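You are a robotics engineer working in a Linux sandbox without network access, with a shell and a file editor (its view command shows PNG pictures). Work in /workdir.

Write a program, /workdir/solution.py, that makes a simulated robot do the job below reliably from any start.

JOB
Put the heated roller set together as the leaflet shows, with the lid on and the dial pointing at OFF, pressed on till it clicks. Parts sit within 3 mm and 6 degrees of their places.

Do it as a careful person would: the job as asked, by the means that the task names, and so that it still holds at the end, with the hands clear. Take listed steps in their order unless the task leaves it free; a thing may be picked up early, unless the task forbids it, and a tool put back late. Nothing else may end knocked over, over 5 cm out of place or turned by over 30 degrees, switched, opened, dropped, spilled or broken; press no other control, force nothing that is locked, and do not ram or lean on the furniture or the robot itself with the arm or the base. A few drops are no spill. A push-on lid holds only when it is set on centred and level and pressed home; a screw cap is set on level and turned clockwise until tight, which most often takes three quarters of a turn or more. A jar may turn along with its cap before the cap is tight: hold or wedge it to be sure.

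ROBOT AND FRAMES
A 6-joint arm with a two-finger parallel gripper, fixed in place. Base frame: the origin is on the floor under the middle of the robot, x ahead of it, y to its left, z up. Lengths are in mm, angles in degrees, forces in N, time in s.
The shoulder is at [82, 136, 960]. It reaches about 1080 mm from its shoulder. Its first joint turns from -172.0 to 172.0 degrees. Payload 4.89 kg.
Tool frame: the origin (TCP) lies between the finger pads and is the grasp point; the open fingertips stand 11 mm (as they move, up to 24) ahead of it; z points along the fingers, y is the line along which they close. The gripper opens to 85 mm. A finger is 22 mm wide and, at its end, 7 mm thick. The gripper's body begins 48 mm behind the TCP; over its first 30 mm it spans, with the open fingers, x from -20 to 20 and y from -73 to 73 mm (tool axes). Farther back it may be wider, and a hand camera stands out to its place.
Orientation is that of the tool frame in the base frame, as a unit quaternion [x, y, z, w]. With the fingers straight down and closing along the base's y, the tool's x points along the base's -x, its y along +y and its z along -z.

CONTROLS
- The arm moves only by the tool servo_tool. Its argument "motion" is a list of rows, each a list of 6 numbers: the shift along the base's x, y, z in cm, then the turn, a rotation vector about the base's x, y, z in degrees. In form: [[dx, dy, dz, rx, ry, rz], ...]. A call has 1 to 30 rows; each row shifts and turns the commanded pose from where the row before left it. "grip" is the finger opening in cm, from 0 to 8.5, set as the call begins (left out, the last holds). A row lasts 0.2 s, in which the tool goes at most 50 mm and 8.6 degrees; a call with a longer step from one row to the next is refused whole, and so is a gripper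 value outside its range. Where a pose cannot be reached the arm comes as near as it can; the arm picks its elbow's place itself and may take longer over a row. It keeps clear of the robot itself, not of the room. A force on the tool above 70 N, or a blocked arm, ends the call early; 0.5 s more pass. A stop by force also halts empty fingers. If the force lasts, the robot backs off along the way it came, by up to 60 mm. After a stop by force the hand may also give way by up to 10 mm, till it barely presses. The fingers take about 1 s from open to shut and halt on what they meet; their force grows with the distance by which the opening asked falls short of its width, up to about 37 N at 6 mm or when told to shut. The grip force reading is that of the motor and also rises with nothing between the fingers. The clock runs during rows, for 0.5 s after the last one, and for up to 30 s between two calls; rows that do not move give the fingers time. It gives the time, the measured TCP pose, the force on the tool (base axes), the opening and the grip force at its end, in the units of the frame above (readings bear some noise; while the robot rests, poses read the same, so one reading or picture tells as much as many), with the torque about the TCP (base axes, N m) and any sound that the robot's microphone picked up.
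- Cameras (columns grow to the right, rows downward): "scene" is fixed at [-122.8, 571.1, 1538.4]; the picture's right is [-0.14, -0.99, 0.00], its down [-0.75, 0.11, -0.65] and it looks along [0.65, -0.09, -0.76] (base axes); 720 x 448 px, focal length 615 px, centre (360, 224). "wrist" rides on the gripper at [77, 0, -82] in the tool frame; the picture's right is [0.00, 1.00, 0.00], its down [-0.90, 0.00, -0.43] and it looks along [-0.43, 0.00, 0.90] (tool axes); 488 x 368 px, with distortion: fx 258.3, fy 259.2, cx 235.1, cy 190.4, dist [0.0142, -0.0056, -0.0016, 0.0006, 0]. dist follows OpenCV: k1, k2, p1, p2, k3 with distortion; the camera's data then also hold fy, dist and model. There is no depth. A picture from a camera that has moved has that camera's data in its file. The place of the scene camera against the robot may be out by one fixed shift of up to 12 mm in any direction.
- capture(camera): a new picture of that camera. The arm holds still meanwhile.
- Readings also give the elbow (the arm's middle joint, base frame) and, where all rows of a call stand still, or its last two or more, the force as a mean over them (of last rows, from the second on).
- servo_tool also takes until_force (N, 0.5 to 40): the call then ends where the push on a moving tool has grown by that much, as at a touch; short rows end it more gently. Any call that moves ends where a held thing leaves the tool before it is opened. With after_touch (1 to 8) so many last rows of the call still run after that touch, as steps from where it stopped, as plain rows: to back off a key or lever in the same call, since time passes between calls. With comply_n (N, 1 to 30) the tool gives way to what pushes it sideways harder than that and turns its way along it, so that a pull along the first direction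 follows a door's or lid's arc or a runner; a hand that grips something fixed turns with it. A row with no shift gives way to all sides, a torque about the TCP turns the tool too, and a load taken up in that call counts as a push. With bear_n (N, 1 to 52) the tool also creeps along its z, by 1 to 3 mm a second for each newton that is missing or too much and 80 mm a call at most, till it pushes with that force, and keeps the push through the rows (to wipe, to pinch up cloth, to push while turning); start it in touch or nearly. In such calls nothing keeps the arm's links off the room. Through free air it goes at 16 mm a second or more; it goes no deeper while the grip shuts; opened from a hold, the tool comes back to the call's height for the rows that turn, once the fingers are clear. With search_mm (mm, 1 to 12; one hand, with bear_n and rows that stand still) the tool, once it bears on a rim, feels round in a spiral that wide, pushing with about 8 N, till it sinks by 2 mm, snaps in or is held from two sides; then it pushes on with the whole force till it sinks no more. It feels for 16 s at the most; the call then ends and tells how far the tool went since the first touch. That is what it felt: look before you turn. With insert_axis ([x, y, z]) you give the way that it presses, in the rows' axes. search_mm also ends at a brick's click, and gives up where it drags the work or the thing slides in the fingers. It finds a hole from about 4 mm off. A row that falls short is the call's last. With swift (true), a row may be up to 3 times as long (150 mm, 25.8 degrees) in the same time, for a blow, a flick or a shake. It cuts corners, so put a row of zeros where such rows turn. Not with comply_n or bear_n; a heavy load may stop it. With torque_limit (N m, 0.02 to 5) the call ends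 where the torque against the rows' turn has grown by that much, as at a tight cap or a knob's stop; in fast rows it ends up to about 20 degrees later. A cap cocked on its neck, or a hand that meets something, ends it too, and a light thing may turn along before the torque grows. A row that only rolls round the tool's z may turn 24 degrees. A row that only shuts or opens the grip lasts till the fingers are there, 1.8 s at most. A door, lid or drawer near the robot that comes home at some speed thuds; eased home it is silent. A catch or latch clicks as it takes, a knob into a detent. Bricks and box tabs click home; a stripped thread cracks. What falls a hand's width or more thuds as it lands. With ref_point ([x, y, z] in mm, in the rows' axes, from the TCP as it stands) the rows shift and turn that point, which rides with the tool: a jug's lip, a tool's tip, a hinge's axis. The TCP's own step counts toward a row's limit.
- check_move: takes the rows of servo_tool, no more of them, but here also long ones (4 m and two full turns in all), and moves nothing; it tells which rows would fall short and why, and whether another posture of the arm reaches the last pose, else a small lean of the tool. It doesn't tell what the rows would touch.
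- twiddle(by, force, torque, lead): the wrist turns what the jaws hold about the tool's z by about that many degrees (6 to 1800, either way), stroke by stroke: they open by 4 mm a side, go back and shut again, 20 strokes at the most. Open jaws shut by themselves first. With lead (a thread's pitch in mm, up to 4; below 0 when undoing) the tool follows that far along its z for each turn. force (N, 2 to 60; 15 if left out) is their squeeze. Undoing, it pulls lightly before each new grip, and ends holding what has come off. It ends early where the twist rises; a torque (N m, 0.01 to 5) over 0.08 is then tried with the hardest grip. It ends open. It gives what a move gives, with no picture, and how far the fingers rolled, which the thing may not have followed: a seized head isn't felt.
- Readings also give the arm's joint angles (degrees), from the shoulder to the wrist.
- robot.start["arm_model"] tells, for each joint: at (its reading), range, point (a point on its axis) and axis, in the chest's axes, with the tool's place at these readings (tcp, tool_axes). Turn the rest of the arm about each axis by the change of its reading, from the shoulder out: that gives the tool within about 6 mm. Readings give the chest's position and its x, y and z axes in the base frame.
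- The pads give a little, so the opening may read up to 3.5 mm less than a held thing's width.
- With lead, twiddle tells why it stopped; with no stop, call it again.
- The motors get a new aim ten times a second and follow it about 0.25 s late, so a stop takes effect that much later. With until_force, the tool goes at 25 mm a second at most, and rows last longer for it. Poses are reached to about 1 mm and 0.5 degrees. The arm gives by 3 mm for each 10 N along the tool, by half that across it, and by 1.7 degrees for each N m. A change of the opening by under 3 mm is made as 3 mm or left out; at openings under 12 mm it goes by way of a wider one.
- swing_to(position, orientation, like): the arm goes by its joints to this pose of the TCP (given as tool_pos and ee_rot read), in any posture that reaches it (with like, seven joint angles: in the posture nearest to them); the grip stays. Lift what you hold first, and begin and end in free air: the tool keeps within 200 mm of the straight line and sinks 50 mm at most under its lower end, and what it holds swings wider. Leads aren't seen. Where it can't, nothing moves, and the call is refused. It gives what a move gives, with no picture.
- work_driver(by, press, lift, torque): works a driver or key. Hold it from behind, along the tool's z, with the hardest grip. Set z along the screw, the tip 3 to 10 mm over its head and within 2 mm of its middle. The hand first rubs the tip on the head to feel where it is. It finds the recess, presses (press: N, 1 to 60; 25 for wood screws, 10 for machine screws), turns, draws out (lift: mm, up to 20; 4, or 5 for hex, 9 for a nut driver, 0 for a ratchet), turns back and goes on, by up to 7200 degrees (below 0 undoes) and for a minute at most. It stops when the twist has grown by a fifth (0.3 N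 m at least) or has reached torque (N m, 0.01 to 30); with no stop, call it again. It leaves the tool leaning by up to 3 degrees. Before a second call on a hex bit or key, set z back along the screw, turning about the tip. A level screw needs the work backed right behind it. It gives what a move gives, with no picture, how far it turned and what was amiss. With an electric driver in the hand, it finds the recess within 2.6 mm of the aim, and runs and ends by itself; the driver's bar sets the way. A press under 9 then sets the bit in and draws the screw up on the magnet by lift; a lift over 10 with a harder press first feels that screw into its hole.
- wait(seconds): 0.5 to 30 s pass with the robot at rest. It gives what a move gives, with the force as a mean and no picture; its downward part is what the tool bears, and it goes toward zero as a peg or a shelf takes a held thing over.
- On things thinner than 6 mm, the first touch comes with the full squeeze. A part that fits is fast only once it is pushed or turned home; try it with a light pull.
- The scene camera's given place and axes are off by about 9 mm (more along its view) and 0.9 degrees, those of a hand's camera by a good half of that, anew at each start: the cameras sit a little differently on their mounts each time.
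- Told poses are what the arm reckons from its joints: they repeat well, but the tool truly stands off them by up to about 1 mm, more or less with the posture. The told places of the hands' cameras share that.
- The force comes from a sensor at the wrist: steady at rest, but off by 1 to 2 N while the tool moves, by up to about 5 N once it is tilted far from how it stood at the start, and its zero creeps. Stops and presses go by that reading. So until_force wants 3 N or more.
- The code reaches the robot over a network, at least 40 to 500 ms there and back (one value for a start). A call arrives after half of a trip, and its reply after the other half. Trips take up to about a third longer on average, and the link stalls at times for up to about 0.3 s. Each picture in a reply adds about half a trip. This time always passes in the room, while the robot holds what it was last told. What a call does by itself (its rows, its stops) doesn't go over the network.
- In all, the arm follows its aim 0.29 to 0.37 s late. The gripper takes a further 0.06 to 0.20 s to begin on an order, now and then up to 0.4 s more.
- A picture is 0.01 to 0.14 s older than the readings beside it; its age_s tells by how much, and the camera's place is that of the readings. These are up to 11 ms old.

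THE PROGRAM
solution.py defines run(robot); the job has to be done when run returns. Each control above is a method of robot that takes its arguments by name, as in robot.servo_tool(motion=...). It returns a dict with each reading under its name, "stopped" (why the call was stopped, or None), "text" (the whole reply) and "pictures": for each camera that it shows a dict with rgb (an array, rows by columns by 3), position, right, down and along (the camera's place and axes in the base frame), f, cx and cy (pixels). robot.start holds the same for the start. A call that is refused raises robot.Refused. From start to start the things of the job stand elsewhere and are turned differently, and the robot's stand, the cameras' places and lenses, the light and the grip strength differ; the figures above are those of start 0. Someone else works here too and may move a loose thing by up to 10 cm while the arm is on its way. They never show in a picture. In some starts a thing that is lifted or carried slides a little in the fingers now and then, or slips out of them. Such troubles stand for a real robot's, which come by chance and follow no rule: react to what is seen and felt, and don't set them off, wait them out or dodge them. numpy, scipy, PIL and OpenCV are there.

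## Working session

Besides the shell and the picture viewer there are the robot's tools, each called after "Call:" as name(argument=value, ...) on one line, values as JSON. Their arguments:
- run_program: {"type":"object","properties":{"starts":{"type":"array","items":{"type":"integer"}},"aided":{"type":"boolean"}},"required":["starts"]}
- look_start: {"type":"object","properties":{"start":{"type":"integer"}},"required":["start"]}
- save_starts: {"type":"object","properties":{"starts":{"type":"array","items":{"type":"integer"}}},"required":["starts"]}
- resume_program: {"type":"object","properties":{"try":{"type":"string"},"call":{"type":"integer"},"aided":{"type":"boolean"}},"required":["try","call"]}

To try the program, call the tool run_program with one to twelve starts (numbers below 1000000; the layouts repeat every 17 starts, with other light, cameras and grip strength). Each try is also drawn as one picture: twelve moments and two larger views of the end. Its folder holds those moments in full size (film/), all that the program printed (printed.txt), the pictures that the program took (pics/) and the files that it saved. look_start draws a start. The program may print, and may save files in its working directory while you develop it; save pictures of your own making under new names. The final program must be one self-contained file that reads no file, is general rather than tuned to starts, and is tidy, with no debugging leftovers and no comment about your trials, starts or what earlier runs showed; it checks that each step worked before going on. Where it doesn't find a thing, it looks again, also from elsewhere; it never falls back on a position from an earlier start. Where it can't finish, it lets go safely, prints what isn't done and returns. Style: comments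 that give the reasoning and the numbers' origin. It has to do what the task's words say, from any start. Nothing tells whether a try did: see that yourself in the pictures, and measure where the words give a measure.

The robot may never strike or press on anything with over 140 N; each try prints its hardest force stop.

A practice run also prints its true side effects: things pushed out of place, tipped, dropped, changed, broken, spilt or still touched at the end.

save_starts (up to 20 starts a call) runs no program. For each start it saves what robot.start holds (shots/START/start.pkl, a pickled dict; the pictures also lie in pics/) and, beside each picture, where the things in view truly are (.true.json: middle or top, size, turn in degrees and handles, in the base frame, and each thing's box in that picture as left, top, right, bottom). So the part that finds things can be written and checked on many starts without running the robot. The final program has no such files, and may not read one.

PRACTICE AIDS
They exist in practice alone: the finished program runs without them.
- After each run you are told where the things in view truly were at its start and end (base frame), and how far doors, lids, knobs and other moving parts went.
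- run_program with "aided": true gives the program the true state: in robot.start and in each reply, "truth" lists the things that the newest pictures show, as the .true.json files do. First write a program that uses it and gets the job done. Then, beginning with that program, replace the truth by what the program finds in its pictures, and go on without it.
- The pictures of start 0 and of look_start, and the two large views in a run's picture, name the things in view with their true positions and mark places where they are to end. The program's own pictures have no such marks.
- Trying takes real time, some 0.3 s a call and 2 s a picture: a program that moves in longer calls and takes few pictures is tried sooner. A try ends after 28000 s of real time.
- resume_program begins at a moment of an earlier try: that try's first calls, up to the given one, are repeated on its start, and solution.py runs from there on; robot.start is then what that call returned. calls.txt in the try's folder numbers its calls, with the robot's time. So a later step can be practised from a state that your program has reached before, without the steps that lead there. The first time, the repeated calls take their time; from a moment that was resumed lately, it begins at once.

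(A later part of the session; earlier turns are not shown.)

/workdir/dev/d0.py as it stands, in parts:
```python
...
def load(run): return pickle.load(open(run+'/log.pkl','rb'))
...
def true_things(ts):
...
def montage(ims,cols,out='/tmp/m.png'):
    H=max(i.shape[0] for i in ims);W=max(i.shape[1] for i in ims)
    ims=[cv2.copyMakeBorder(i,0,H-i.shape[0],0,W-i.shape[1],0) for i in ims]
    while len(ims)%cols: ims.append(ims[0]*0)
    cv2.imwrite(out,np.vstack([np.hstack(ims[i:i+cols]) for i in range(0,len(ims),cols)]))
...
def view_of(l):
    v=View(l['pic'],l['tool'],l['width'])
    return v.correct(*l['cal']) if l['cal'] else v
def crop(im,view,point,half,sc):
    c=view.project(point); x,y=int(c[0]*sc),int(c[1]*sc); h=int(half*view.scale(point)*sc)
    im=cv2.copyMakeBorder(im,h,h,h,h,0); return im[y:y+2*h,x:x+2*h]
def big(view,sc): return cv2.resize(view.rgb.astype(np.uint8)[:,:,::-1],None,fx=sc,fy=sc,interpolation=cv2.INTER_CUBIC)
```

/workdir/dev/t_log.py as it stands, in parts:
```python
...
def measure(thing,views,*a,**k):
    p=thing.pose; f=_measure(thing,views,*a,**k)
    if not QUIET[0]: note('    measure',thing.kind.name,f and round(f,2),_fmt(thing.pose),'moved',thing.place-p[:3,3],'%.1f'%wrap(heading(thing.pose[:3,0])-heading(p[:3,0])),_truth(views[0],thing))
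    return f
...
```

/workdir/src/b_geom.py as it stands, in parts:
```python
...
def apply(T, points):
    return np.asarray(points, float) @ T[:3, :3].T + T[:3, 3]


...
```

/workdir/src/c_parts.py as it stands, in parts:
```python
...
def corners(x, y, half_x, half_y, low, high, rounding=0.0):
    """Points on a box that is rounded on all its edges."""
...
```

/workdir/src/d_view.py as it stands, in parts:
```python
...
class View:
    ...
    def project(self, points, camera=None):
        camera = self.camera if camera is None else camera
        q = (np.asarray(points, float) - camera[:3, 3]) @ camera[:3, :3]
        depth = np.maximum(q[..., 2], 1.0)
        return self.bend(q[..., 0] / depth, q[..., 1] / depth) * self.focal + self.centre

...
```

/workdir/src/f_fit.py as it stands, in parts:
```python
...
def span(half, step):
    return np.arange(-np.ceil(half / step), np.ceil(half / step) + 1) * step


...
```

```bash
cd /workdir && cat src/j_job.py
```

```text
# ---------------------------------------------------------------- the job

TABLE = 740.0   # a table's usual height, as a first guess; the calibration measures it
SAFE = 115.0    # over the table; the fitted rollers, at 100, are the tallest things but the leaflet
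HIGH = 300.0    # height of the TCP for wide views; the leaflet ends at 265
TOUCH = 6.0     # a force that is well over the sensor's 2 N of error in motion
# Where to look, as (outward, leftward, turn of the hand) from the base: the parts lie within
# about 350 mm of it, and one wide view covers about 500 by 350 mm.
SURVEY = [(-150, -230, -20), (-170, 0, 0), (-150, 230, 20), (90, 230, 0), (90, 0, 0), (90, -230, 0)]


class Job:
    def __init__(self, robot):
        self.robot, self.arm = robot, Arm(robot)
        self.table, self.calibration = TABLE, None
        self.camera = inv(self.arm.pose) @ View(robot.start["pictures"]["wrist"]).told
        self.base, self.leaflet = None, None
        self.steps = list(STEPS)            # those still to do
        self.loose, self.fitted = [], []
        self.vacated = []                   # places on the table where parts stood
        self.held, self.in_hand = None, None    # the part in the fingers, its pose in the tool

    def things(self, *but):
        return [thing for thing in (self.base, self.leaflet, *self.loose, *self.fitted)
                if thing and thing not in but]

    # ------------------------------------------------------------ moving

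    def balls(self):
        """The hand and its load in the tool frame."""
        balls = hand_balls(self.arm.width)
        if self.held:
            box = apply(self.in_hand, self.held.kind.box)
            balls = np.vstack([balls, np.column_stack([box, np.zeros(len(box))])])
        return balls

    def room(self, poses):
        tall = [self.leaflet] if self.leaflet else []
        return gaps(self.arm, poses, self.balls(), tall, self.table).min(-1)

    def aloft(self, pose):
        """The pose, raised till hand and load pass over all but the leaflet."""
        balls = self.balls()
        lowest = (apply(pose, balls[:, :3])[:, 2] - balls[:, 3]).min()
        return self.arm.within_reach(shift(0, 0, max(self.table + SAFE - lowest, 0)) @ pose)

    def go_over(self, pose):
        goal = self.aloft(pose)
        self.arm.travel(goal, max(goal[2, 3], self.aloft(self.arm.goal)[2, 3]), self.room)

    def feel(self, pose):
        """Goes straight to a pose, slowly; False if it touches something on the way."""
        return self.arm.line(pose, 20, TOUCH)

    def withdraw(self):
        """Straight up out of the parts; 65 mm take a part off its post."""
        self.arm.line(self.arm.within_reach(shift(0, 0, 65) @ self.arm.goal), 80)

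    # ------------------------------------------------------------ looking

    def snap(self):
        picture = self.robot.capture(camera="wrist")["pictures"]["wrist"]
        view = View(picture, self.arm.pose, self.arm.width)
        return view.correct(*self.calibration) if self.calibration else view

    def look_at(self, point, height, skew=0.0):
        """A picture of a point with the TCP so high over the table.  The hand leans outward
        where it must for reach.  The point is put 14 degrees off the fingers' direction, in
        the middle of what they leave free of the picture."""
        point = np.array([*point[:2], self.table + 20])
        for level, lean in itertools.product((height, HIGH), (0, -10, -20, -30, -40)):
            pose = hand(self.arm.inward(point) + skew, lean)
            sight, eye = apply(pose @ turn([0, -14, 0]), UP), apply(pose, self.camera[:3, 3])
            pose[:3, 3] = point - eye + sight * (self.table + level + eye[2] - point[2]) / sight[2]
            if self.arm.reaches(pose) and self.room(pose[None])[0] > 15:
                break
        self.go_over(pose)
        return self.snap()

    def scan(self, centre, offsets, height=HIGH):
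        """Pictures of points round a centre, but for those at the robot's own body."""
        outward = -direction(self.arm.inward(centre))
        for out, left, skew in offsets:
            point = centre + out * outward + left * np.cross(UP, outward)
            if norm((point - self.arm.root)[:2]) > 350:
                yield self.look_at(point, height, skew)

    def on_table(self, point):
        return np.array([*point[:2], self.table])

    def survey(self):
        """Calibrates the camera, and finds base, leaflet and parts."""
        centre = rough_centre(View(self.robot.start["pictures"]["scene"]), self.table)
        if centre is None:
            centre = rough_centre(View(self.robot.capture(camera="scene")["pictures"]["scene"]), self.table)
        if centre is None:
            raise Failed("the set is not in sight")
        self.arm.grip(85)
        views = [self.look_at(centre, HIGH)]
        seen = [pose[:3, 3] for pose in guess_base(views, self.table)]
        middle = min(seen, key=lambda place: norm(place - centre), default=centre)
        for wider in (1.0, 0.6, 1.6):
            views += self.scan(middle, np.array(SURVEY) * (wider, wider, 1 / wider))
            result = calibrate(views, self.table)
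            if result:
                *self.calibration, self.table = result
                views = [view.correct(*self.calibration) for view in views]
                if self.spot_base(views, middle) and norm((self.base.place - middle)[:2]) < 100:
                    break
                middle = self.base.place if self.base else middle
        if not self.base:
            raise Failed("the base is not found" if self.calibration else "the rollers are not found")
        self.leaflet = find_leaflet(views, self.base.place)
        if not self.leaflet:
            views += self.scan(self.base.place, [(160, left, 0) for left in (-300, -100, 100, 300)])
            self.leaflet = find_leaflet(views, self.base.place)
        self.take_stock(views, self.base.place, 560)
        self.check_base(self.look_at(self.base.place, 190))

    def spot_base(self, views, near):
        sightings = find(BASE, views, self.on_table(near), 600, [])
        if sightings:
            pose = sightings[0][1].pose
            for part in self.fitted:
                part.pose = pose @ inv(self.base.pose) @ part.pose
            self.base = sightings[0][1]
        return bool(sightings)

    def check_base(self, view):
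        """Measures the base, with what is on it, in a close picture; looks for it if it is gone."""
        others = [*self.loose, *([self.held] if self.held else [])]
        before = [(thing, thing.pose) for thing in (self.base, *self.fitted)]
        found = measure(self.base, [view], others, 3, leeway=(1.5, 1.5, 0.5, 0, 0, 0.5), riders=self.fitted)
        if found is not None and found < 0.35:
            for thing, pose in before:
                thing.pose = pose
            views = []
            for view in self.scan(self.base.place, [(0, 0, -50), (0, 0, 50), (-100, 0, 0), (0, 0, -110), (0, 0, 110)], 260):
                views.append(view)
                if len(views) > 1 and self.spot_base(views, self.base.place):
                    return
            raise Failed("the base is gone")

    def missing(self, kind):
        return sum(step[0] is kind for step in self.steps) - sum(part.kind is kind for part in self.loose)

    def take_stock(self, views, centre, half):
        """Finds in the pictures those parts whose place is not known.  The lid comes before the
        dial, which its handle resembles; the clamps' sizes compete for each ring."""
        for kinds in (ROLLERS, [GUARD], [LID], [DIAL], CLAMPS):
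            sightings = [sighting for kind in kinds if self.missing(kind)
                         for sighting in find(kind, views, self.on_table(centre), half, self.things())]
            for _, part in sorted(sightings, key=lambda sighting: -sighting[0]):
                if self.missing(part.kind) and all(norm(part.place - other.place) > 25 for other in self.loose):
                    self.loose.append(part)

    def review(self, view, part):
        """Measures a part and its neighbours in a close picture.  Those that are not where they
        were are struck from the list, and sought in that picture.  True if the part is there."""
        for other in sorted(self.loose, key=lambda other: other is not part):
            if other is part:
                found = examine(part, [view], self.things(part), 5) or 0
                gone = found < part.kind.least
            else:
                trial = Thing(other.kind, other.pose)
                near = norm(other.place - part.place) < 200 and view.inside(view.project(other.place), 30)
                found = measure(trial, [view], self.things(other), 2) if near else None
                gone = found is not None and found < 0.4 * other.kind.least
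            if gone:
                self.loose.remove(other)
        self.take_stock([view], part.place, 250)
        return part in self.loose

    def search(self, kind, near):
        """Looks for a part round the place where it was last known, then over the whole set."""
        self.arm.grip(85)
        ring = [(0, 0, 0)] + [(*130 * direction(angle)[:2], 0) for angle in (180, 90, 0, 270)]
        for centre, offsets, height in ((near, ring, 200), (self.base.place, np.array(SURVEY) * 1.3, HIGH)):
            views = []
            for view in self.scan(centre, offsets, height):
                views.append(view)
                self.take_stock(views, centre, 300 if height < HIGH else 650)
                if any(part.kind is kind for part in self.loose):
                    return
        raise Failed(f"the {kind.name} is not found")

    # ------------------------------------------------------------ handling

    def plan(self, part, seat):
        """A grasp for the part, and the pose that it goes to: None for its seat."""
        others, target = self.things(part), self.base.pose @ seat
        plan = Plan(self.arm, part, target, others, self.table)
        if plan.cost < np.inf:
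            return plan, None
        spots = sorted(self.vacated, key=lambda spot: norm(spot - part.place))[:4]
        stop = detour(self.arm, part, target, others, self.table, [*spots, part.place])
        if stop is None:
            raise Failed(f"the hand cannot get at the {part.kind.name}")
        return Plan(self.arm, part, stop, others, self.table), stop

    def take(self, part, seat):
        """Looks at a part from close by and takes it.  Gives the plan, or None if it failed."""
        self.arm.grip(85)
        plan, stop = self.plan(part, seat)
        self.go_over(part.pose @ plan.grasp)
        if not self.review(self.snap(), part):
            return None
        plan, stop = self.plan(part, seat)
        grasp = part.pose @ plan.grasp
        self.arm.grip(min(plan.width + OPEN, 85))
        self.go_over(grasp)
        if self.feel(self.arm.within_reach(shift(0, 0, 50) @ grasp)) and self.feel(grasp):
            self.arm.grip(0)
            if abs(self.arm.width - plan.width) < 2:
                self.hold(part, plan.width)
                self.withdraw()
                return plan, stop
            self.arm.grip(min(plan.width + OPEN, 85))
        self.withdraw()
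        return None

    def hold(self, part, width):
        """Notes how the part sits in the fingers.  As it still stands, its height and tilt are
        known; what the fit in the hand makes of them is that fit's own error."""
        view = self.snap()
        self.loose.remove(part)
        # The closing pads have drawn the part into their middle.
        middle = next(point for _, size, point in part.kind.holds if size == width)
        off = apply(inv(view.tool) @ part.pose, middle)[1]
        part.pose = shift(-off * view.tool[:3, 1]) @ part.pose
        measure(part, [view], [], 1, span(6, 2) if part.kind.period > 10 else (0,), (1, 1, 0, 0, 0, 3))
        self.vacated.append(part.place)
        self.held, self.in_hand, self.arm.load = part, inv(view.tool) @ part.pose, width
        self.bias = inv(self.fit_in_hand(view, self.in_hand)[0]) @ self.in_hand

    def fit_in_hand(self, view, start, search=False):
        """The held part's pose in the tool, as it may slide and turn between the pads."""
        part = Thing(self.held.kind, view.tool @ start)
        frame = view.tool @ shift(0, 0, fingertip(self.arm.load) - 11)
        if search:
            moves = grid(frame, span(2, 1), 0, 3 + span(5, 1), 0, span(9, 1.5), 0)
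            part.pose = moves[sweep([Edges(view, [part])], moves).argmax()] @ part.pose
        for _ in range(2):
            move, found, _ = settle([Edges(view, [part])], frame, (0.5, 0.3, 1, 0.1, 2, 0.1))
            part.pose = move @ part.pose
        return inv(view.tool) @ part.pose, found

    def check_grip(self, view):
        """Takes note of a slide in the fingers, if it is more than the fit's own scatter."""
        start = self.in_hand @ inv(self.bias)
        near, far = self.fit_in_hand(view, start), self.fit_in_hand(view, start, True)
        pose, found = far if far[1] > near[1] + 0.06 else near
        pose = pose @ self.bias
        box = self.held.kind.box
        if found > 0.7 * self.held.kind.least and norm(apply(pose, box) - apply(self.in_hand, box), axis=1).max() > 1.8:
            self.in_hand = pose
        self.held.pose = view.tool @ self.in_hand

    def put(self, target, entry):
        """Sets the held part down at target(), which follows the base as that is measured.
        From `entry` over it on, the way down is straight.  True if it went all the way."""
        tool = lambda above=0.0: shift(0, 0, above) @ target() @ inv(self.in_hand)
        short = lambda: (self.arm.pose @ self.in_hand)[2, 3] - target()[2, 3]
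        for attempt in range(3):
            self.go_over(tool())
            for _ in range(4):
                view = self.snap()
                self.check_grip(view)
                if entry:
                    self.check_base(view)
                hover = self.arm.within_reach(tool(entry + 12))
                error = apply(hover @ self.in_hand, self.held.kind.box) - apply(self.arm.goal @ self.in_hand, self.held.kind.box)
                sideways, down = norm(error[:, :2], axis=1).max(), -error[:, 2].mean()
                if sideways > 10:
                    self.go_over(hover)
                if not self.feel(hover) or (sideways < 3 and down < 25):
                    break
            self.feel(tool(-5))
            if entry and 3.2 < short() < entry + 4:
                self.spiral()
            if short() < 3.2:
                return True
            self.arm.line(self.arm.within_reach(shift(0, 0, entry + 12 - min(short(), entry)) @ self.arm.goal), 40)
        return False

    def spiral(self):
        """Lets a part that stands on a rim feel for its hole."""
        self.arm.call(STILL, bear_n=8, search_mm=4, insert_axis=[0, 0, -1])
        self.arm.goal = self.arm.pose

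    def let_go(self):
        """Releases the held part, and measures where it stands."""
        part, width = self.held, self.arm.load
        part.pose = self.arm.pose @ self.in_hand
        self.held = None
        self.arm.grip(width + RELEASE)
        self.withdraw()
        self.arm.grip(85)
        return part

    def seated(self, part, seat):
        """Whether a picture from above shows the part in its seat, within half of the 3 mm and
        two thirds of the 6 degrees that are allowed."""
        self.go_over(self.arm.goal)
        view = self.snap()
        target = self.base.pose @ seat
        part.pose = shift(*part.place[:2], target[2, 3]) @ turn(heading(part.pose[:3, 0]))
        self.fitted.append(part)
        self.check_base(view)
        self.fitted.remove(part)
        found = measure(part, [view], self.things(), 2, span(12, 4) if part.kind.period > 10 else (0,)) or 0
        off = inv(self.base.pose @ seat) @ part.pose
        yaw = wrap(heading(off[:3, 0]) * 360 / part.kind.period) * part.kind.period / 360
        return found > 0.7 * part.kind.least and norm(off[:2, 3]) < 2.2 and (abs(yaw) < 4 or part.kind in ROLLERS)

    def press(self, dial):
        """Presses the dial on with the shut fingertips till it snaps."""
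        poses = np.array([dial.pose @ shift(0, 0, DIAL.height) @ hand(spin, lean) @ shift(-11 * np.sign(-lean), 0, -fingertip(12))
                          for lean in (0, -10, 10, -20, 20, -30, 30) for spin in ANY_SPIN])
        cost = effort(self.arm, poses, 0, self.things(dial), self.table, 20) + np.arange(len(poses)) // len(ANY_SPIN) * 5
        pose = poses[cost.argmin()]
        self.arm.grip(0)
        self.go_over(pose)
        self.feel(shift(0, 0, 20) @ pose)
        self.feel(shift(0, 0, -6) @ pose)
        # The arm yields 1 mm to 2 N; a push fit takes 45 N at most.
        for _ in range(9):
            if self.snapped() or self.arm.force[2] > 52:
                break
            self.arm.line(shift(0, 0, -4) @ self.arm.goal, 15)
        self.withdraw()
        self.arm.grip(85)
        return self.snapped()

    def snapped(self):
        return any("snap" in sound or "click" in sound for sound in self.arm.heard)

    def do_step(self, kind, seat):
        near = self.base.place
        for _ in range(8):
            if not any(part.kind is kind for part in self.loose):
                self.search(kind, near)
            part = min((part for part in self.loose if part.kind is kind), key=lambda part: norm(part.place - near))
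            near = part.place
            try:
                taken = self.take(part, seat)
                if not taken:
                    continue
                plan, stop = taken
                self.arm.heard = []
                if stop is not None:
                    self.put(lambda: stop @ plan.turn, 0)
                    self.loose.append(self.let_go())
                    near = part.place
                    continue
                if not self.put(lambda: self.base.pose @ seat @ plan.turn, kind.entry):
                    raise Failed(f"the {kind.name} does not go into its place")
            except Slipped:
                near, self.held = self.arm.pose[:3, 3], None
                self.withdraw()
                continue
            self.let_go()
            if self.seated(part, seat) and (kind is not DIAL or self.press(part) and self.seated(part, seat @ shift(0, 0, -2))):
                self.fitted.append(part)
                return
            self.loose.append(part)
            near = part.place
        raise Failed(f"the {kind.name} could not be fitted")

    def run(self):
        self.survey()
        while self.steps:
            self.do_step(*self.steps[0])
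            self.steps.pop(0)
        self.arm.line(self.arm.within_reach(shift(0, 0, 60) @ self.arm.goal))


def run(robot):
    job = Job(robot)
    try:
        job.run()
        print("The roller set is put together.")
    except (Failed, robot.Refused) as reason:
        print(f"Not done: {reason}.  Still to fit:", ", ".join(kind.name for kind, _ in job.steps))
```

```bash
cd /workdir && cat dev/t_log.py dev/d0.py dev/lg.py dev/ev.sh dev/build.py dev/t_plan.py dev/t_step.py; ls runs runs/013_start1
```

```text
import pickle, time, traceback
LOG=[]; NOTES=[]; TRUTH={}
np.set_printoptions(suppress=True,precision=1,linewidth=200)
def _fmt(T):
    return '(%.1f %.1f %.1f y%.1f t%.1f)'%(*T[:3,3],heading(T[:3,0]),tilt(T))
def note(*a):
    NOTES.append(' '.join(str(x) for x in a))
class Spy:
    def __init__(s,r): s.r=r; s.start=r.start; s.Refused=r.Refused; s.n=0; s.t=0; s.truth=None
    def servo_tool(s,**k):
        s.n+=1; r=s.r.servo_tool(**k); s.t=r['time']
        extra=[x for x in r['text'].split('\n') if x.split(':')[0] not in ('time','tool_pos','ee_rot','ft_force','wrist_torque','gripper_width','grasp_force','joint angles','elbow','chest position','chest axes','mean force',"joints allow a turn about the tool's z of")]
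        extra=[x.replace("the force on the tool changed by as much as was asked; the commanded pose now lies on the row's line, as far along as the tool got",'TOUCH') for x in extra]
        if extra or 'bear_n' in k or norm(r['ft_force'])>5: note('    #%d t%.0f'%(s.n,s.t),r['tool_pos'],'F',r['ft_force'],'w',r['gripper_width'],{a:b for a,b in k.items() if a!='motion'},extra)
        return r
    def capture(s,**k):
        s.n+=1; r=s.r.capture(**k); s.truth=r.get('truth'); return r
def _wrap(obj,name,fn):
    old=getattr(obj,name)
    def new(*a,**k): return fn(old,*a,**k)
    setattr(obj,name,new)
def _snap(old,job):
    v=old(job); import sys
    f=sys._getframe(2); names=[]
    while f and len(names)<3:
        if f.f_code.co_name not in('new','<lambda>') and not f.f_code.co_name.startswith('_'): names.append(f.f_code.co_name)
        f=f.f_back
    LOG.append(dict(name=(job.steps[0][0].name if job.steps else '')+' '+names[0],call=job.robot.n,pic=v.picture,tool=job.arm.pose,goal=job.arm.goal,width=job.arm.width,truth=job.robot.truth,
        things=[(t.kind.name,t.pose.copy()) for t in job.things()],held=job.held and job.held.kind.name,in_hand=job.in_hand,step=len(STEPS)-len(job.steps),cal=job.calibration,table=job.table))
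    v.idx=len(LOG)-1
    note('  pic',v.idx,'#%d'%job.robot.n,'t%.0f'%job.robot.t,'<'.join(names),'lag',job.arm.pose[:3,3]-job.arm.goal[:3,3])
    return v
_wrap(Job,'snap',_snap)
def _truth(view,thing):
    tr=LOG[view.idx]['truth']
    if not tr: return ''
    m=apply(thing.pose,thing.kind.middle+((0,thing.kind.radius*0.14,0) if thing.kind.bore else 0))
    key=thing.kind.name.split()
    c=[t for t in tr if all(k in t['name'] for k in key) and ('clamp' in t['name'])==bool(thing.kind.bore)]
    if not c: return ''
    t=min(c,key=lambda t:norm(m-t['centre']))
    return 'err %s yaw %.1f truetilt %s'%(m-t['centre'],wrap(heading(thing.pose[:3,0])-t['yaw']),t['tilt'])
_measure=measure; QUIET=[0]
def measure(thing,views,*a,**k):
    p=thing.pose; f=_measure(thing,views,*a,**k)
    if not QUIET[0]: note('    measure',thing.kind.name,f and round(f,2),_fmt(thing.pose),'moved',thing.place-p[:3,3],'%.1f'%wrap(heading(thing.pose[:3,0])-heading(p[:3,0])),_truth(views[0],thing))
    return f
_examine=examine
def examine(thing,views,*a,**k):
    p=thing.pose; QUIET[0]+=1; f=_examine(thing,views,*a,**k); QUIET[0]-=1
    if not QUIET[0]: note('    examine',thing.kind.name,f and round(f,2),_fmt(thing.pose),'moved',thing.place-p[:3,3],'%.1f'%wrap(heading(thing.pose[:3,0])-heading(p[:3,0])),_truth(views[0],thing))
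    return f
_find=find
def find(kind,*a,**k):
    QUIET[0]+=1; r=_find(kind,*a,**k); QUIET[0]-=1
    note('    find',kind.name,[(round(float(f),2),_fmt(t.pose)) for f,t in r]); return r
def _plan(old,job,part,seat):
    p,stop=old(job,part,seat); G=part.pose@p.grasp
    note('    plan cost %.0f w %.0f spin %.0f lean %.0f roll %.0f spare %.0f'%(p.cost,p.width,heading(np.cross(UP,p.grasp[:3,1])),np.degrees(np.arcsin(p.grasp[2,0])),job.arm.posture(G)[1],job.arm.posture(G)[0]),'' if stop is None else 'DETOUR '+_fmt(stop))
    return p,stop
_wrap(Job,'plan',_plan)
def _fih(old,job,view,*a):
    r=old(job,view,*a); T=r[0]; d=inv(job.in_hand)@T
    foot=T[:3,3]-job.in_hand[:3,3]
    note('    inhand %.2f'%r[1],'foot',foot,'rot',rotvec(T@inv(job.in_hand)),'H',job.in_hand[:3,3],'w',job.arm.width); return r
_wrap(Job,'fit_in_hand',_fih)
def _cg(old,job,view):
    H=job.in_hand; old(job,view)
    note('    grip','SLID foot %s rot %s'%(job.in_hand[:3,3]-H[:3,3],rotvec(job.in_hand@inv(H))) if H is not job.in_hand else 'same',_truth(view,job.held))
_wrap(Job,'check_grip',_cg)
def _say(name):
    def f(old,job,*a,**k):
        if name=='do_step': note('STEP',len(STEPS)-len(job.steps),a[0].name,'#%d'%job.robot.n,'t%.0f'%job.robot.t)
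        try: r=old(job,*a,**k)
        except Slipped: note('  !!SLIPPED in',name); raise
        if name!='do_step': note(' ',name,'->',bool(r) if name in('take','put','seated','press','review') else '')
        return r
    _wrap(Job,name,f)
for _n in 'do_step take put seated press search spiral'.split(): _say(_n)
_run=run
def run(robot):
    t=time.process_time(); spy=Spy(robot)
    try: _run(spy)
    except Exception: note(traceback.format_exc()); print(traceback.format_exc()[-400:])
    finally:
        open('notes.txt','w').write('\n'.join(NOTES)+'\n')
        pickle.dump(dict(log=LOG,start=robot.start),open('log.pkl','wb'))
        s='\n'.join(NOTES)
        print('pics',len(LOG),'calls',spy.n,'t %.0f'%spy.t,'cpu %.0f'%(time.process_time()-t),{k:s.count(k) for k in('SLID','SLIPPED in take','SLIPPED in put','spiral','search ->','False','DETOUR') if k in s})
import sys,glob,pickle,time,json
exec('\n'.join(open(f).read() for f in sorted(glob.glob('/workdir/src/*.py'))))
SURV=sorted(glob.glob('/workdir/runs/01[01]_start*'),key=lambda s:int(s.split('start')[1]))
def load(run): return pickle.load(open(run+'/log.pkl','rb'))
def kind_of(n):
    for i,s in enumerate(('large','medium','small')):
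        if n.startswith(s): return CLAMPS[i] if 'clamp' in n else ROLLERS[i]
    for k,v in (('base',BASE),('guard',GUARD),('lid',LID),('dial',DIAL)):
        if k in n: return v
def true_things(ts):
    out=[]
    for t in ts:
        k=kind_of(t['name'])
        if k is None: continue
        T=shift(t['centre'][0],t['centre'][1],t['foot_top_z'][0])@turn(t['yaw'])
        if k.bore: T=T@shift(0,-k.radius*0.14,0)
        out.append(Thing(k,T))
    return out
def draw(view,edges,sc=3,moves=None,im=None):
    im=cv2.resize(view.rgb.astype(np.uint8)[:,:,::-1],None,fx=sc,fy=sc,interpolation=cv2.INTER_CUBIC) if im is None else im
    for e in edges:
        if not len(e.points): continue
        o,m=e.seek(e.points,1.5)
        for p,oo,mm in zip(view.project(e.points),o,m):
            q=((p+.5)*sc-.5)*8
            cv2.circle(im,(int(q[0]),int(q[1])),8,(0,255,0) if abs(oo)<1 and mm>.3 else (0,0,255),-1,cv2.LINE_AA,3)
    return im
def montage(ims,cols,out='/tmp/m.png'):
    H=max(i.shape[0] for i in ims);W=max(i.shape[1] for i in ims)
    ims=[cv2.copyMakeBorder(i,0,H-i.shape[0],0,W-i.shape[1],0) for i in ims]
    while len(ims)%cols: ims.append(ims[0]*0)
    cv2.imwrite(out,np.vstack([np.hstack(ims[i:i+cols]) for i in range(0,len(ims),cols)]))
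np.set_printoptions(suppress=True,precision=2,linewidth=170)
def views_of(run,n=99):
    D=load(run); mount,fix,z=pickle.load(open('/tmp/fix.pkl','rb'))[run]
    ts={}
    for tr in [D['start']['truth']]+[l['truth'] for l in D['log']]:
        for t in tr: ts[t['name'],tuple(t['centre'])]=t
    return [View(l['pic'],l['tool'],l['width']).correct(mount,fix) for l in D['log'][:n]],true_things(ts.values()),z,ts
KINDS={k.name:k for k in [BASE,GUARD,DIAL,LID,*ROLLERS,*CLAMPS]}
def view_of(l):
    v=View(l['pic'],l['tool'],l['width'])
    return v.correct(*l['cal']) if l['cal'] else v
def crop(im,view,point,half,sc):
    c=view.project(point); x,y=int(c[0]*sc),int(c[1]*sc); h=int(half*view.scale(point)*sc)
    im=cv2.copyMakeBorder(im,h,h,h,h,0); return im[y:y+2*h,x:x+2*h]
def big(view,sc): return cv2.resize(view.rgb.astype(np.uint8)[:,:,::-1],None,fx=sc,fy=sc,interpolation=cv2.INTER_CUBIC)
import sys,cv2,numpy as np,pickle
# lg.py out cols scale run [indices or names]
out,cols,sc,run=sys.argv[1],int(sys.argv[2]),float(sys.argv[3]),sys.argv[4]
log=pickle.load(open(f'{run}/log.pkl','rb'))['log']
sel=sys.argv[5:]
idx=[]
for s in sel:
    if '-' in s: a,b=s.split('-'); idx+=range(int(a),min(int(b)+1,len(log)))
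    else: idx.append(int(s))
ims=[]
for i in idx or range(len(log)):
    im=log[i]['pic']['rgb'][:,:,::-1]
    im=cv2.resize(im,None,fx=sc,fy=sc,interpolation=cv2.INTER_CUBIC if sc>1 else cv2.INTER_AREA)
    cv2.putText(im,'%d %s'%(i,log[i]['name']),(3,14),0,.5,(0,0,255),1); ims.append(im)
while len(ims)%cols: ims.append(ims[0]*0)
cv2.imwrite(out,np.vstack([np.hstack(ims[i:i+cols]) for i in range(0,len(ims),cols)]))
#!/bin/bash
# key events of runs
for r in "$@"; do echo "== $r"; awk '/^STEP/{step=$0; shown=0} /SLID|SLIPPED|spiral|search ->|False|DETOUR|bear_n|heard|Error|leaves|left|stopped/{ if($0 ~ /TOUCH/ && $0 !~ /heard/) next; if(!shown){print step; shown=1}; print}' $r/notes.txt | sed -e "s/{'bear_n[^}]*}//" -e 's/stopped in row//' | cut -c1-${W:-200}; done
import sys,glob
# build.py [tail files...]: concatenates src/*.py and dev tails into solution.py
parts=[open(f).read().strip('\n') for f in sorted(glob.glob('src/*.py'))+sys.argv[1:]]
open('solution.py','w').write('\n\n\n'.join(parts)+'\n')
exec(open('/workdir/dev/d0.py').read())
class R: pass
def truth(n):
    ts={}
    for f in glob.glob(f'/workdir/shots/{n}/pics/*.true.json'):
        for t in json.load(open(f))['things']: ts[t['name'],tuple(t['centre'])]=t
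    return ts
leaf={}
for run in SURV:
    n=int(run.split('start')[1]); vs,th,z,_=views_of(run,7); leaf[n]=find_leaflet(vs,th[0].place)
for n in range(17):
    r=R(); r.start=pickle.load(open(f'/workdir/shots/{n}/start.pkl','rb')); arm=Arm(r)
    th=true_things(truth(n).values()); base=[t for t in th if t.kind is BASE][0]; loose=[t for t in th if t is not base]; fitted=[]
    s='%2d(%d)'%(n,len(th)); t0=time.time()
    for kind,seat in STEPS:
        c=[t for t in loose if t.kind is kind]
        if not c: s+=' --'; fitted.append(Thing(kind,base.pose@seat)); continue
        part=c[0]; loose.remove(part)
        P=Plan(arm,part,base.pose@seat,[base,*loose,*fitted]+([leaf[n]] if n in leaf else []),740)
        if P.cost<1e9:
            lean=np.degrees(np.arcsin(-P.grasp[2,0]*-1)); s+=' %s%.0f/%.0f/%.0f'%(kind.name[-1],P.cost,heading(np.cross(P.grasp[:3,1],-UP)),lean)
        else: s+=' '+kind.name+' NONE'
        fitted.append(Thing(kind,base.pose@seat))
    print(s,'%.1fs'%(time.time()-t0))
import pickle
def run(robot):
    def rep(tag,r):
        c=robot.capture(camera='wrist')
        print(tag,r['time'],r['tool_pos'],r['ft_force'],[(t['name'][:6]+t['name'][-2:],t['centre'],t['tilt']) for t in c['truth'] if 'medium h' in t['name'] or ('large roller c' in t['name'] and t['centre'][0]>300)])
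    r=robot.servo_tool(motion=[[0]*6]*2,grip=4.8); rep('g',r)
    for i in range(8):
        r=robot.servo_tool(motion=[[0,0,-0.4,0,0,0]]*2+[[0,0,-0.2,0,0,0]],until_force=6); rep(i,r)
runs:
002_start7
003_start0
004_start0
005_start0
006_start0
007_start0
008_start0
010_start1
010_start16
011_start0
011_start10
011_start11
011_start13
011_start2
011_start3
011_start4
011_start5
011_start6
011_start7
011_start8
011_start9
012_start0
012_start2
013_start0
013_start1
013_start2
013_start3
013_start4
013_start5
014_start3

runs/013_start1:
calls.txt
film
film.png
log.pkl
notes.txt
pics
printed.txt
solution.py
```

View /workdir/runs/013_start0/film.png

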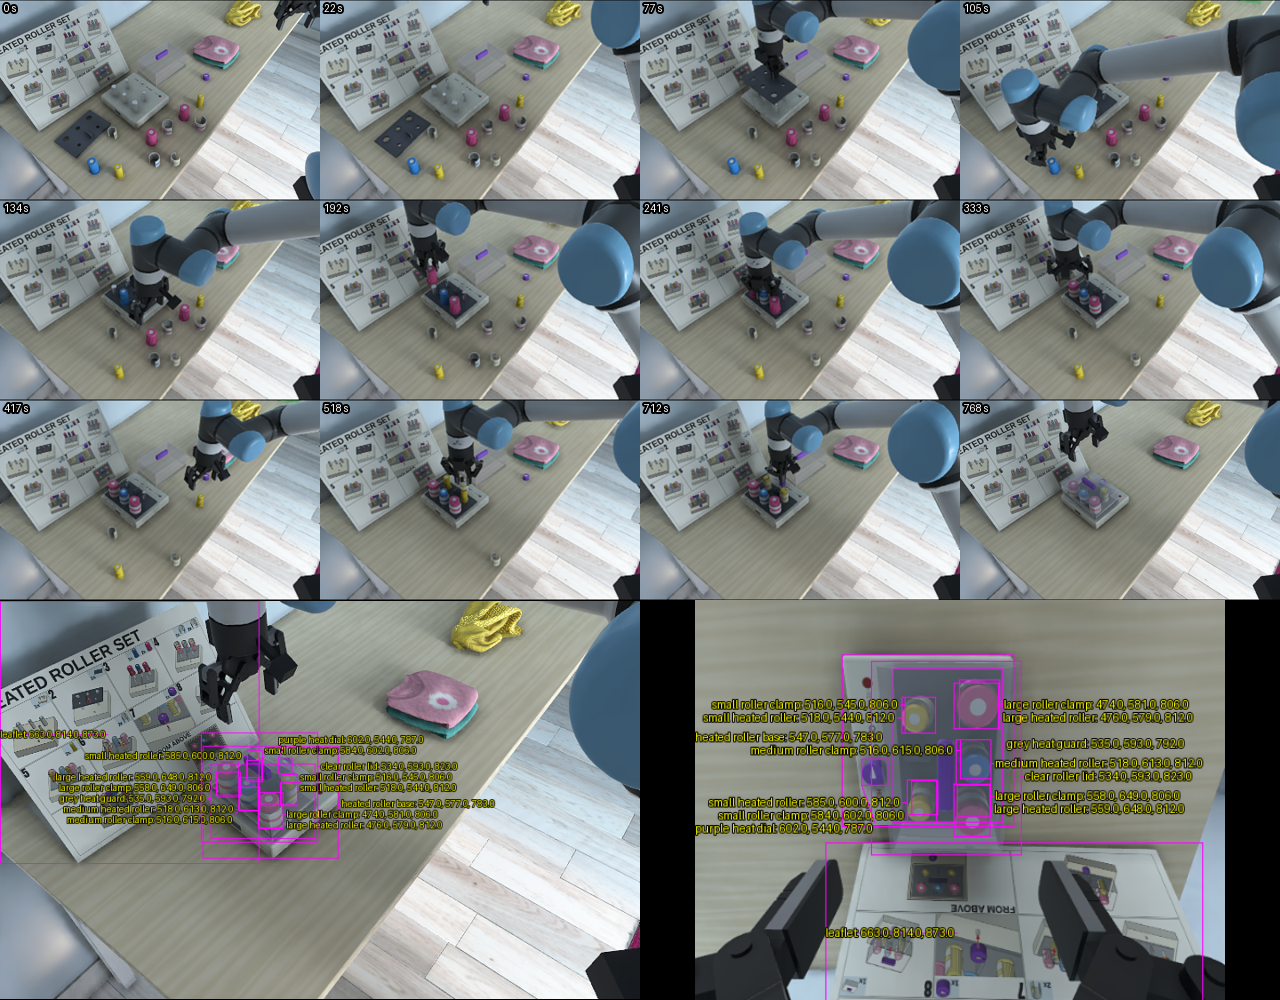

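```bash
cd /workdir && sed -n '/^STEP 0/,$p' runs/013_start1/notes.txt | cut -c1-190 | head -30; sed -n 18,34p runs/013_start1/calls.txt | cut -c1-200
```

```text
STEP 0 guard #19 t54
    plan cost 30 w 30 spin 180 lean -30 roll 26 spare 8 
  pic 8 #23 t60 take<f<do_step lag [ 0.2 -0.6  0.4]
    examine guard 0.99 (566.2 892.4 740.2 y25.7 t0.0) moved [-0.3  0.3  0. ] 0.0 err [-0.8  0.4  0.2] yaw -0.3 truetilt 0
    plan cost 30 w 30 spin 180 lean -30 roll 26 spare 8 
  take -> False
    plan cost 30 w 30 spin 180 lean -30 roll 26 spare 8 
  pic 9 #35 t82 take<f<do_step lag [-0.3 -0.6  0.5]
    examine guard 1.0 (565.0 895.1 740.2 y25.9 t0.0) moved [-1.2  2.6  0. ] 0.2 err [0.  1.1 0.2] yaw -0.1 truetilt 0
    plan cost 33 w 30 spin 180 lean -40 roll 24 spare 25 
  take -> False
    plan cost 33 w 30 spin 180 lean -40 roll 24 spare 25 
  pic 10 #47 t106 take<f<do_step lag [-0.7 -0.8  1. ]
    examine guard 0.98 (563.8 897.9 740.2 y26.0 t0.0) moved [-1.2  2.8  0. ] 0.1 err [-0.2  0.9  0.2] yaw 0.0 truetilt 0
    plan cost 33 w 30 spin 180 lean -40 roll 24 spare 23 
  take -> False
    plan cost 33 w 30 spin 180 lean -40 roll 24 spare 23 
  pic 11 #58 t127 take<f<do_step lag [-0.2 -0.4  1.8]
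    examine guard 1.0 (562.7 900.8 740.2 y26.1 t0.0) moved [-1.2  2.9  0. ] 0.0 err [-0.3  0.8  0.2] yaw 0.1 truetilt 0
    plan cost 33 w 30 spin 180 lean -40 roll 24 spare 21 
  take -> False
    plan cost 33 w 30 spin 180 lean -40 roll 24 spare 21 
  pic 12 #69 t149 take<f<do_step lag [-0.2 -0.6  1.3]
    examine guard 1.0 (561.5 903.7 740.2 y26.2 t0.0) moved [-1.1  2.9  0. ] 0.1 err [-0.5  1.7  0.2] yaw 0.2 truetilt 0
    plan cost 34 w 30 spin 180 lean -40 roll 24 spare 19 
  take -> False
    plan cost 34 w 30 spin 180 lean -40 roll 24 spare 19 
  pic 13 #80 t170 take<f<do_step lag [ 0.2 -0.1  1.6]
    examine guard 0.99 (560.2 906.6 740.2 y26.3 t0.0) moved [-1.3  2.9  0. ] 0.1 err [0.2 0.6 0.2] yaw 0.3 truetilt 0
    plan cost 34 w 30 spin 180 lean -40 roll 24 spare 17 
18 53.8 s servo_tool
19 53.9 s capture
20 55.2 s servo_tool
21 57.7 s servo_tool
22 59.5 s servo_tool
23 59.6 s capture
24 61.5 s servo_tool
25 63.0 s servo_tool
26 64.6 s servo_tool
27 68.3 s servo_tool
28 71.8 s servo_tool
29 73.6 s servo_tool
30 75.3 s servo_tool
31 77.6 s servo_tool
32 79.4 s servo_tool
33 81.0 s servo_tool
34 82.5 s servo_tool
```

```bash
cd /workdir && cat > /tmp/a.py <<'E'
exec(open('/workdir/dev/d0.py').read())
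ims=[]
for run,idx in (('runs/013_start1',[8,12]),('runs/013_start0',[8,9]),('runs/013_start2',[8,9])):
    L=load(run)['log']
    for i in idx:
        l=L[i]; v=view_of(l)
        g=[t for t in true_things(l['truth']) if t.kind is GUARD][0]
        measure(g,[v],[],2,span(2,1))
        sc=4; im=big(v,sc)
        P=apply(g.pose,corners(0,-26.5,3,15,6,28))
        for p in v.project(P): cv2.circle(im,(int((p[0]+.5)*sc),int((p[1]+.5)*sc)),2,(0,255,0),-1)
        im=cv2.convertScaleAbs(im,alpha=2)
        ims.append(cv2.resize(crop(im,v,apply(g.pose,(0,-26.5,15)),35,sc),(420,420)))
        print([t for t in l['truth'] if 'guard' in t['name']])
montage(ims,3)
E
python /tmp/a.py
```

```text
[{'name': 'grey heat guard', 'centre': [567.0, 892.0, 754.0], 'size': [166.0, 106.0, 28.0], 'yaw': 26.0, 'tilt': 0, 'foot_top_z': [740.0, 768.0]}]
[{'name': 'grey heat guard', 'centre': [562.0, 902.0, 754.0], 'size': [166.0, 106.0, 28.0], 'yaw': 26.0, 'tilt': 0, 'foot_top_z': [740.0, 768.0]}]
[{'name': 'grey heat guard', 'centre': [434.0, 765.0, 754.0], 'size': [166.0, 106.0, 28.0], 'yaw': -43.0, 'tilt': 0, 'foot_top_z': [740.0, 768.0]}]
[{'name': 'grey heat guard', 'centre': [433.0, 765.0, 754.0], 'size': [166.0, 106.0, 28.0], 'yaw': -43.0, 'tilt': 0, 'foot_top_z': [740.0, 768.0]}]
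[{'name': 'grey heat guard', 'centre': [838.0, 429.0, 754.0], 'size': [166.0, 106.0, 28.0], 'yaw': -89.0, 'tilt': 0, 'foot_top_z': [740.0, 768.0]}]
[{'name': 'grey heat guard', 'centre': [838.0, 429.0, 754.0], 'size': [166.0, 106.0, 28.0], 'yaw': -89.0, 'tilt': 0, 'foot_top_z': [740.0, 768.0]}]
```

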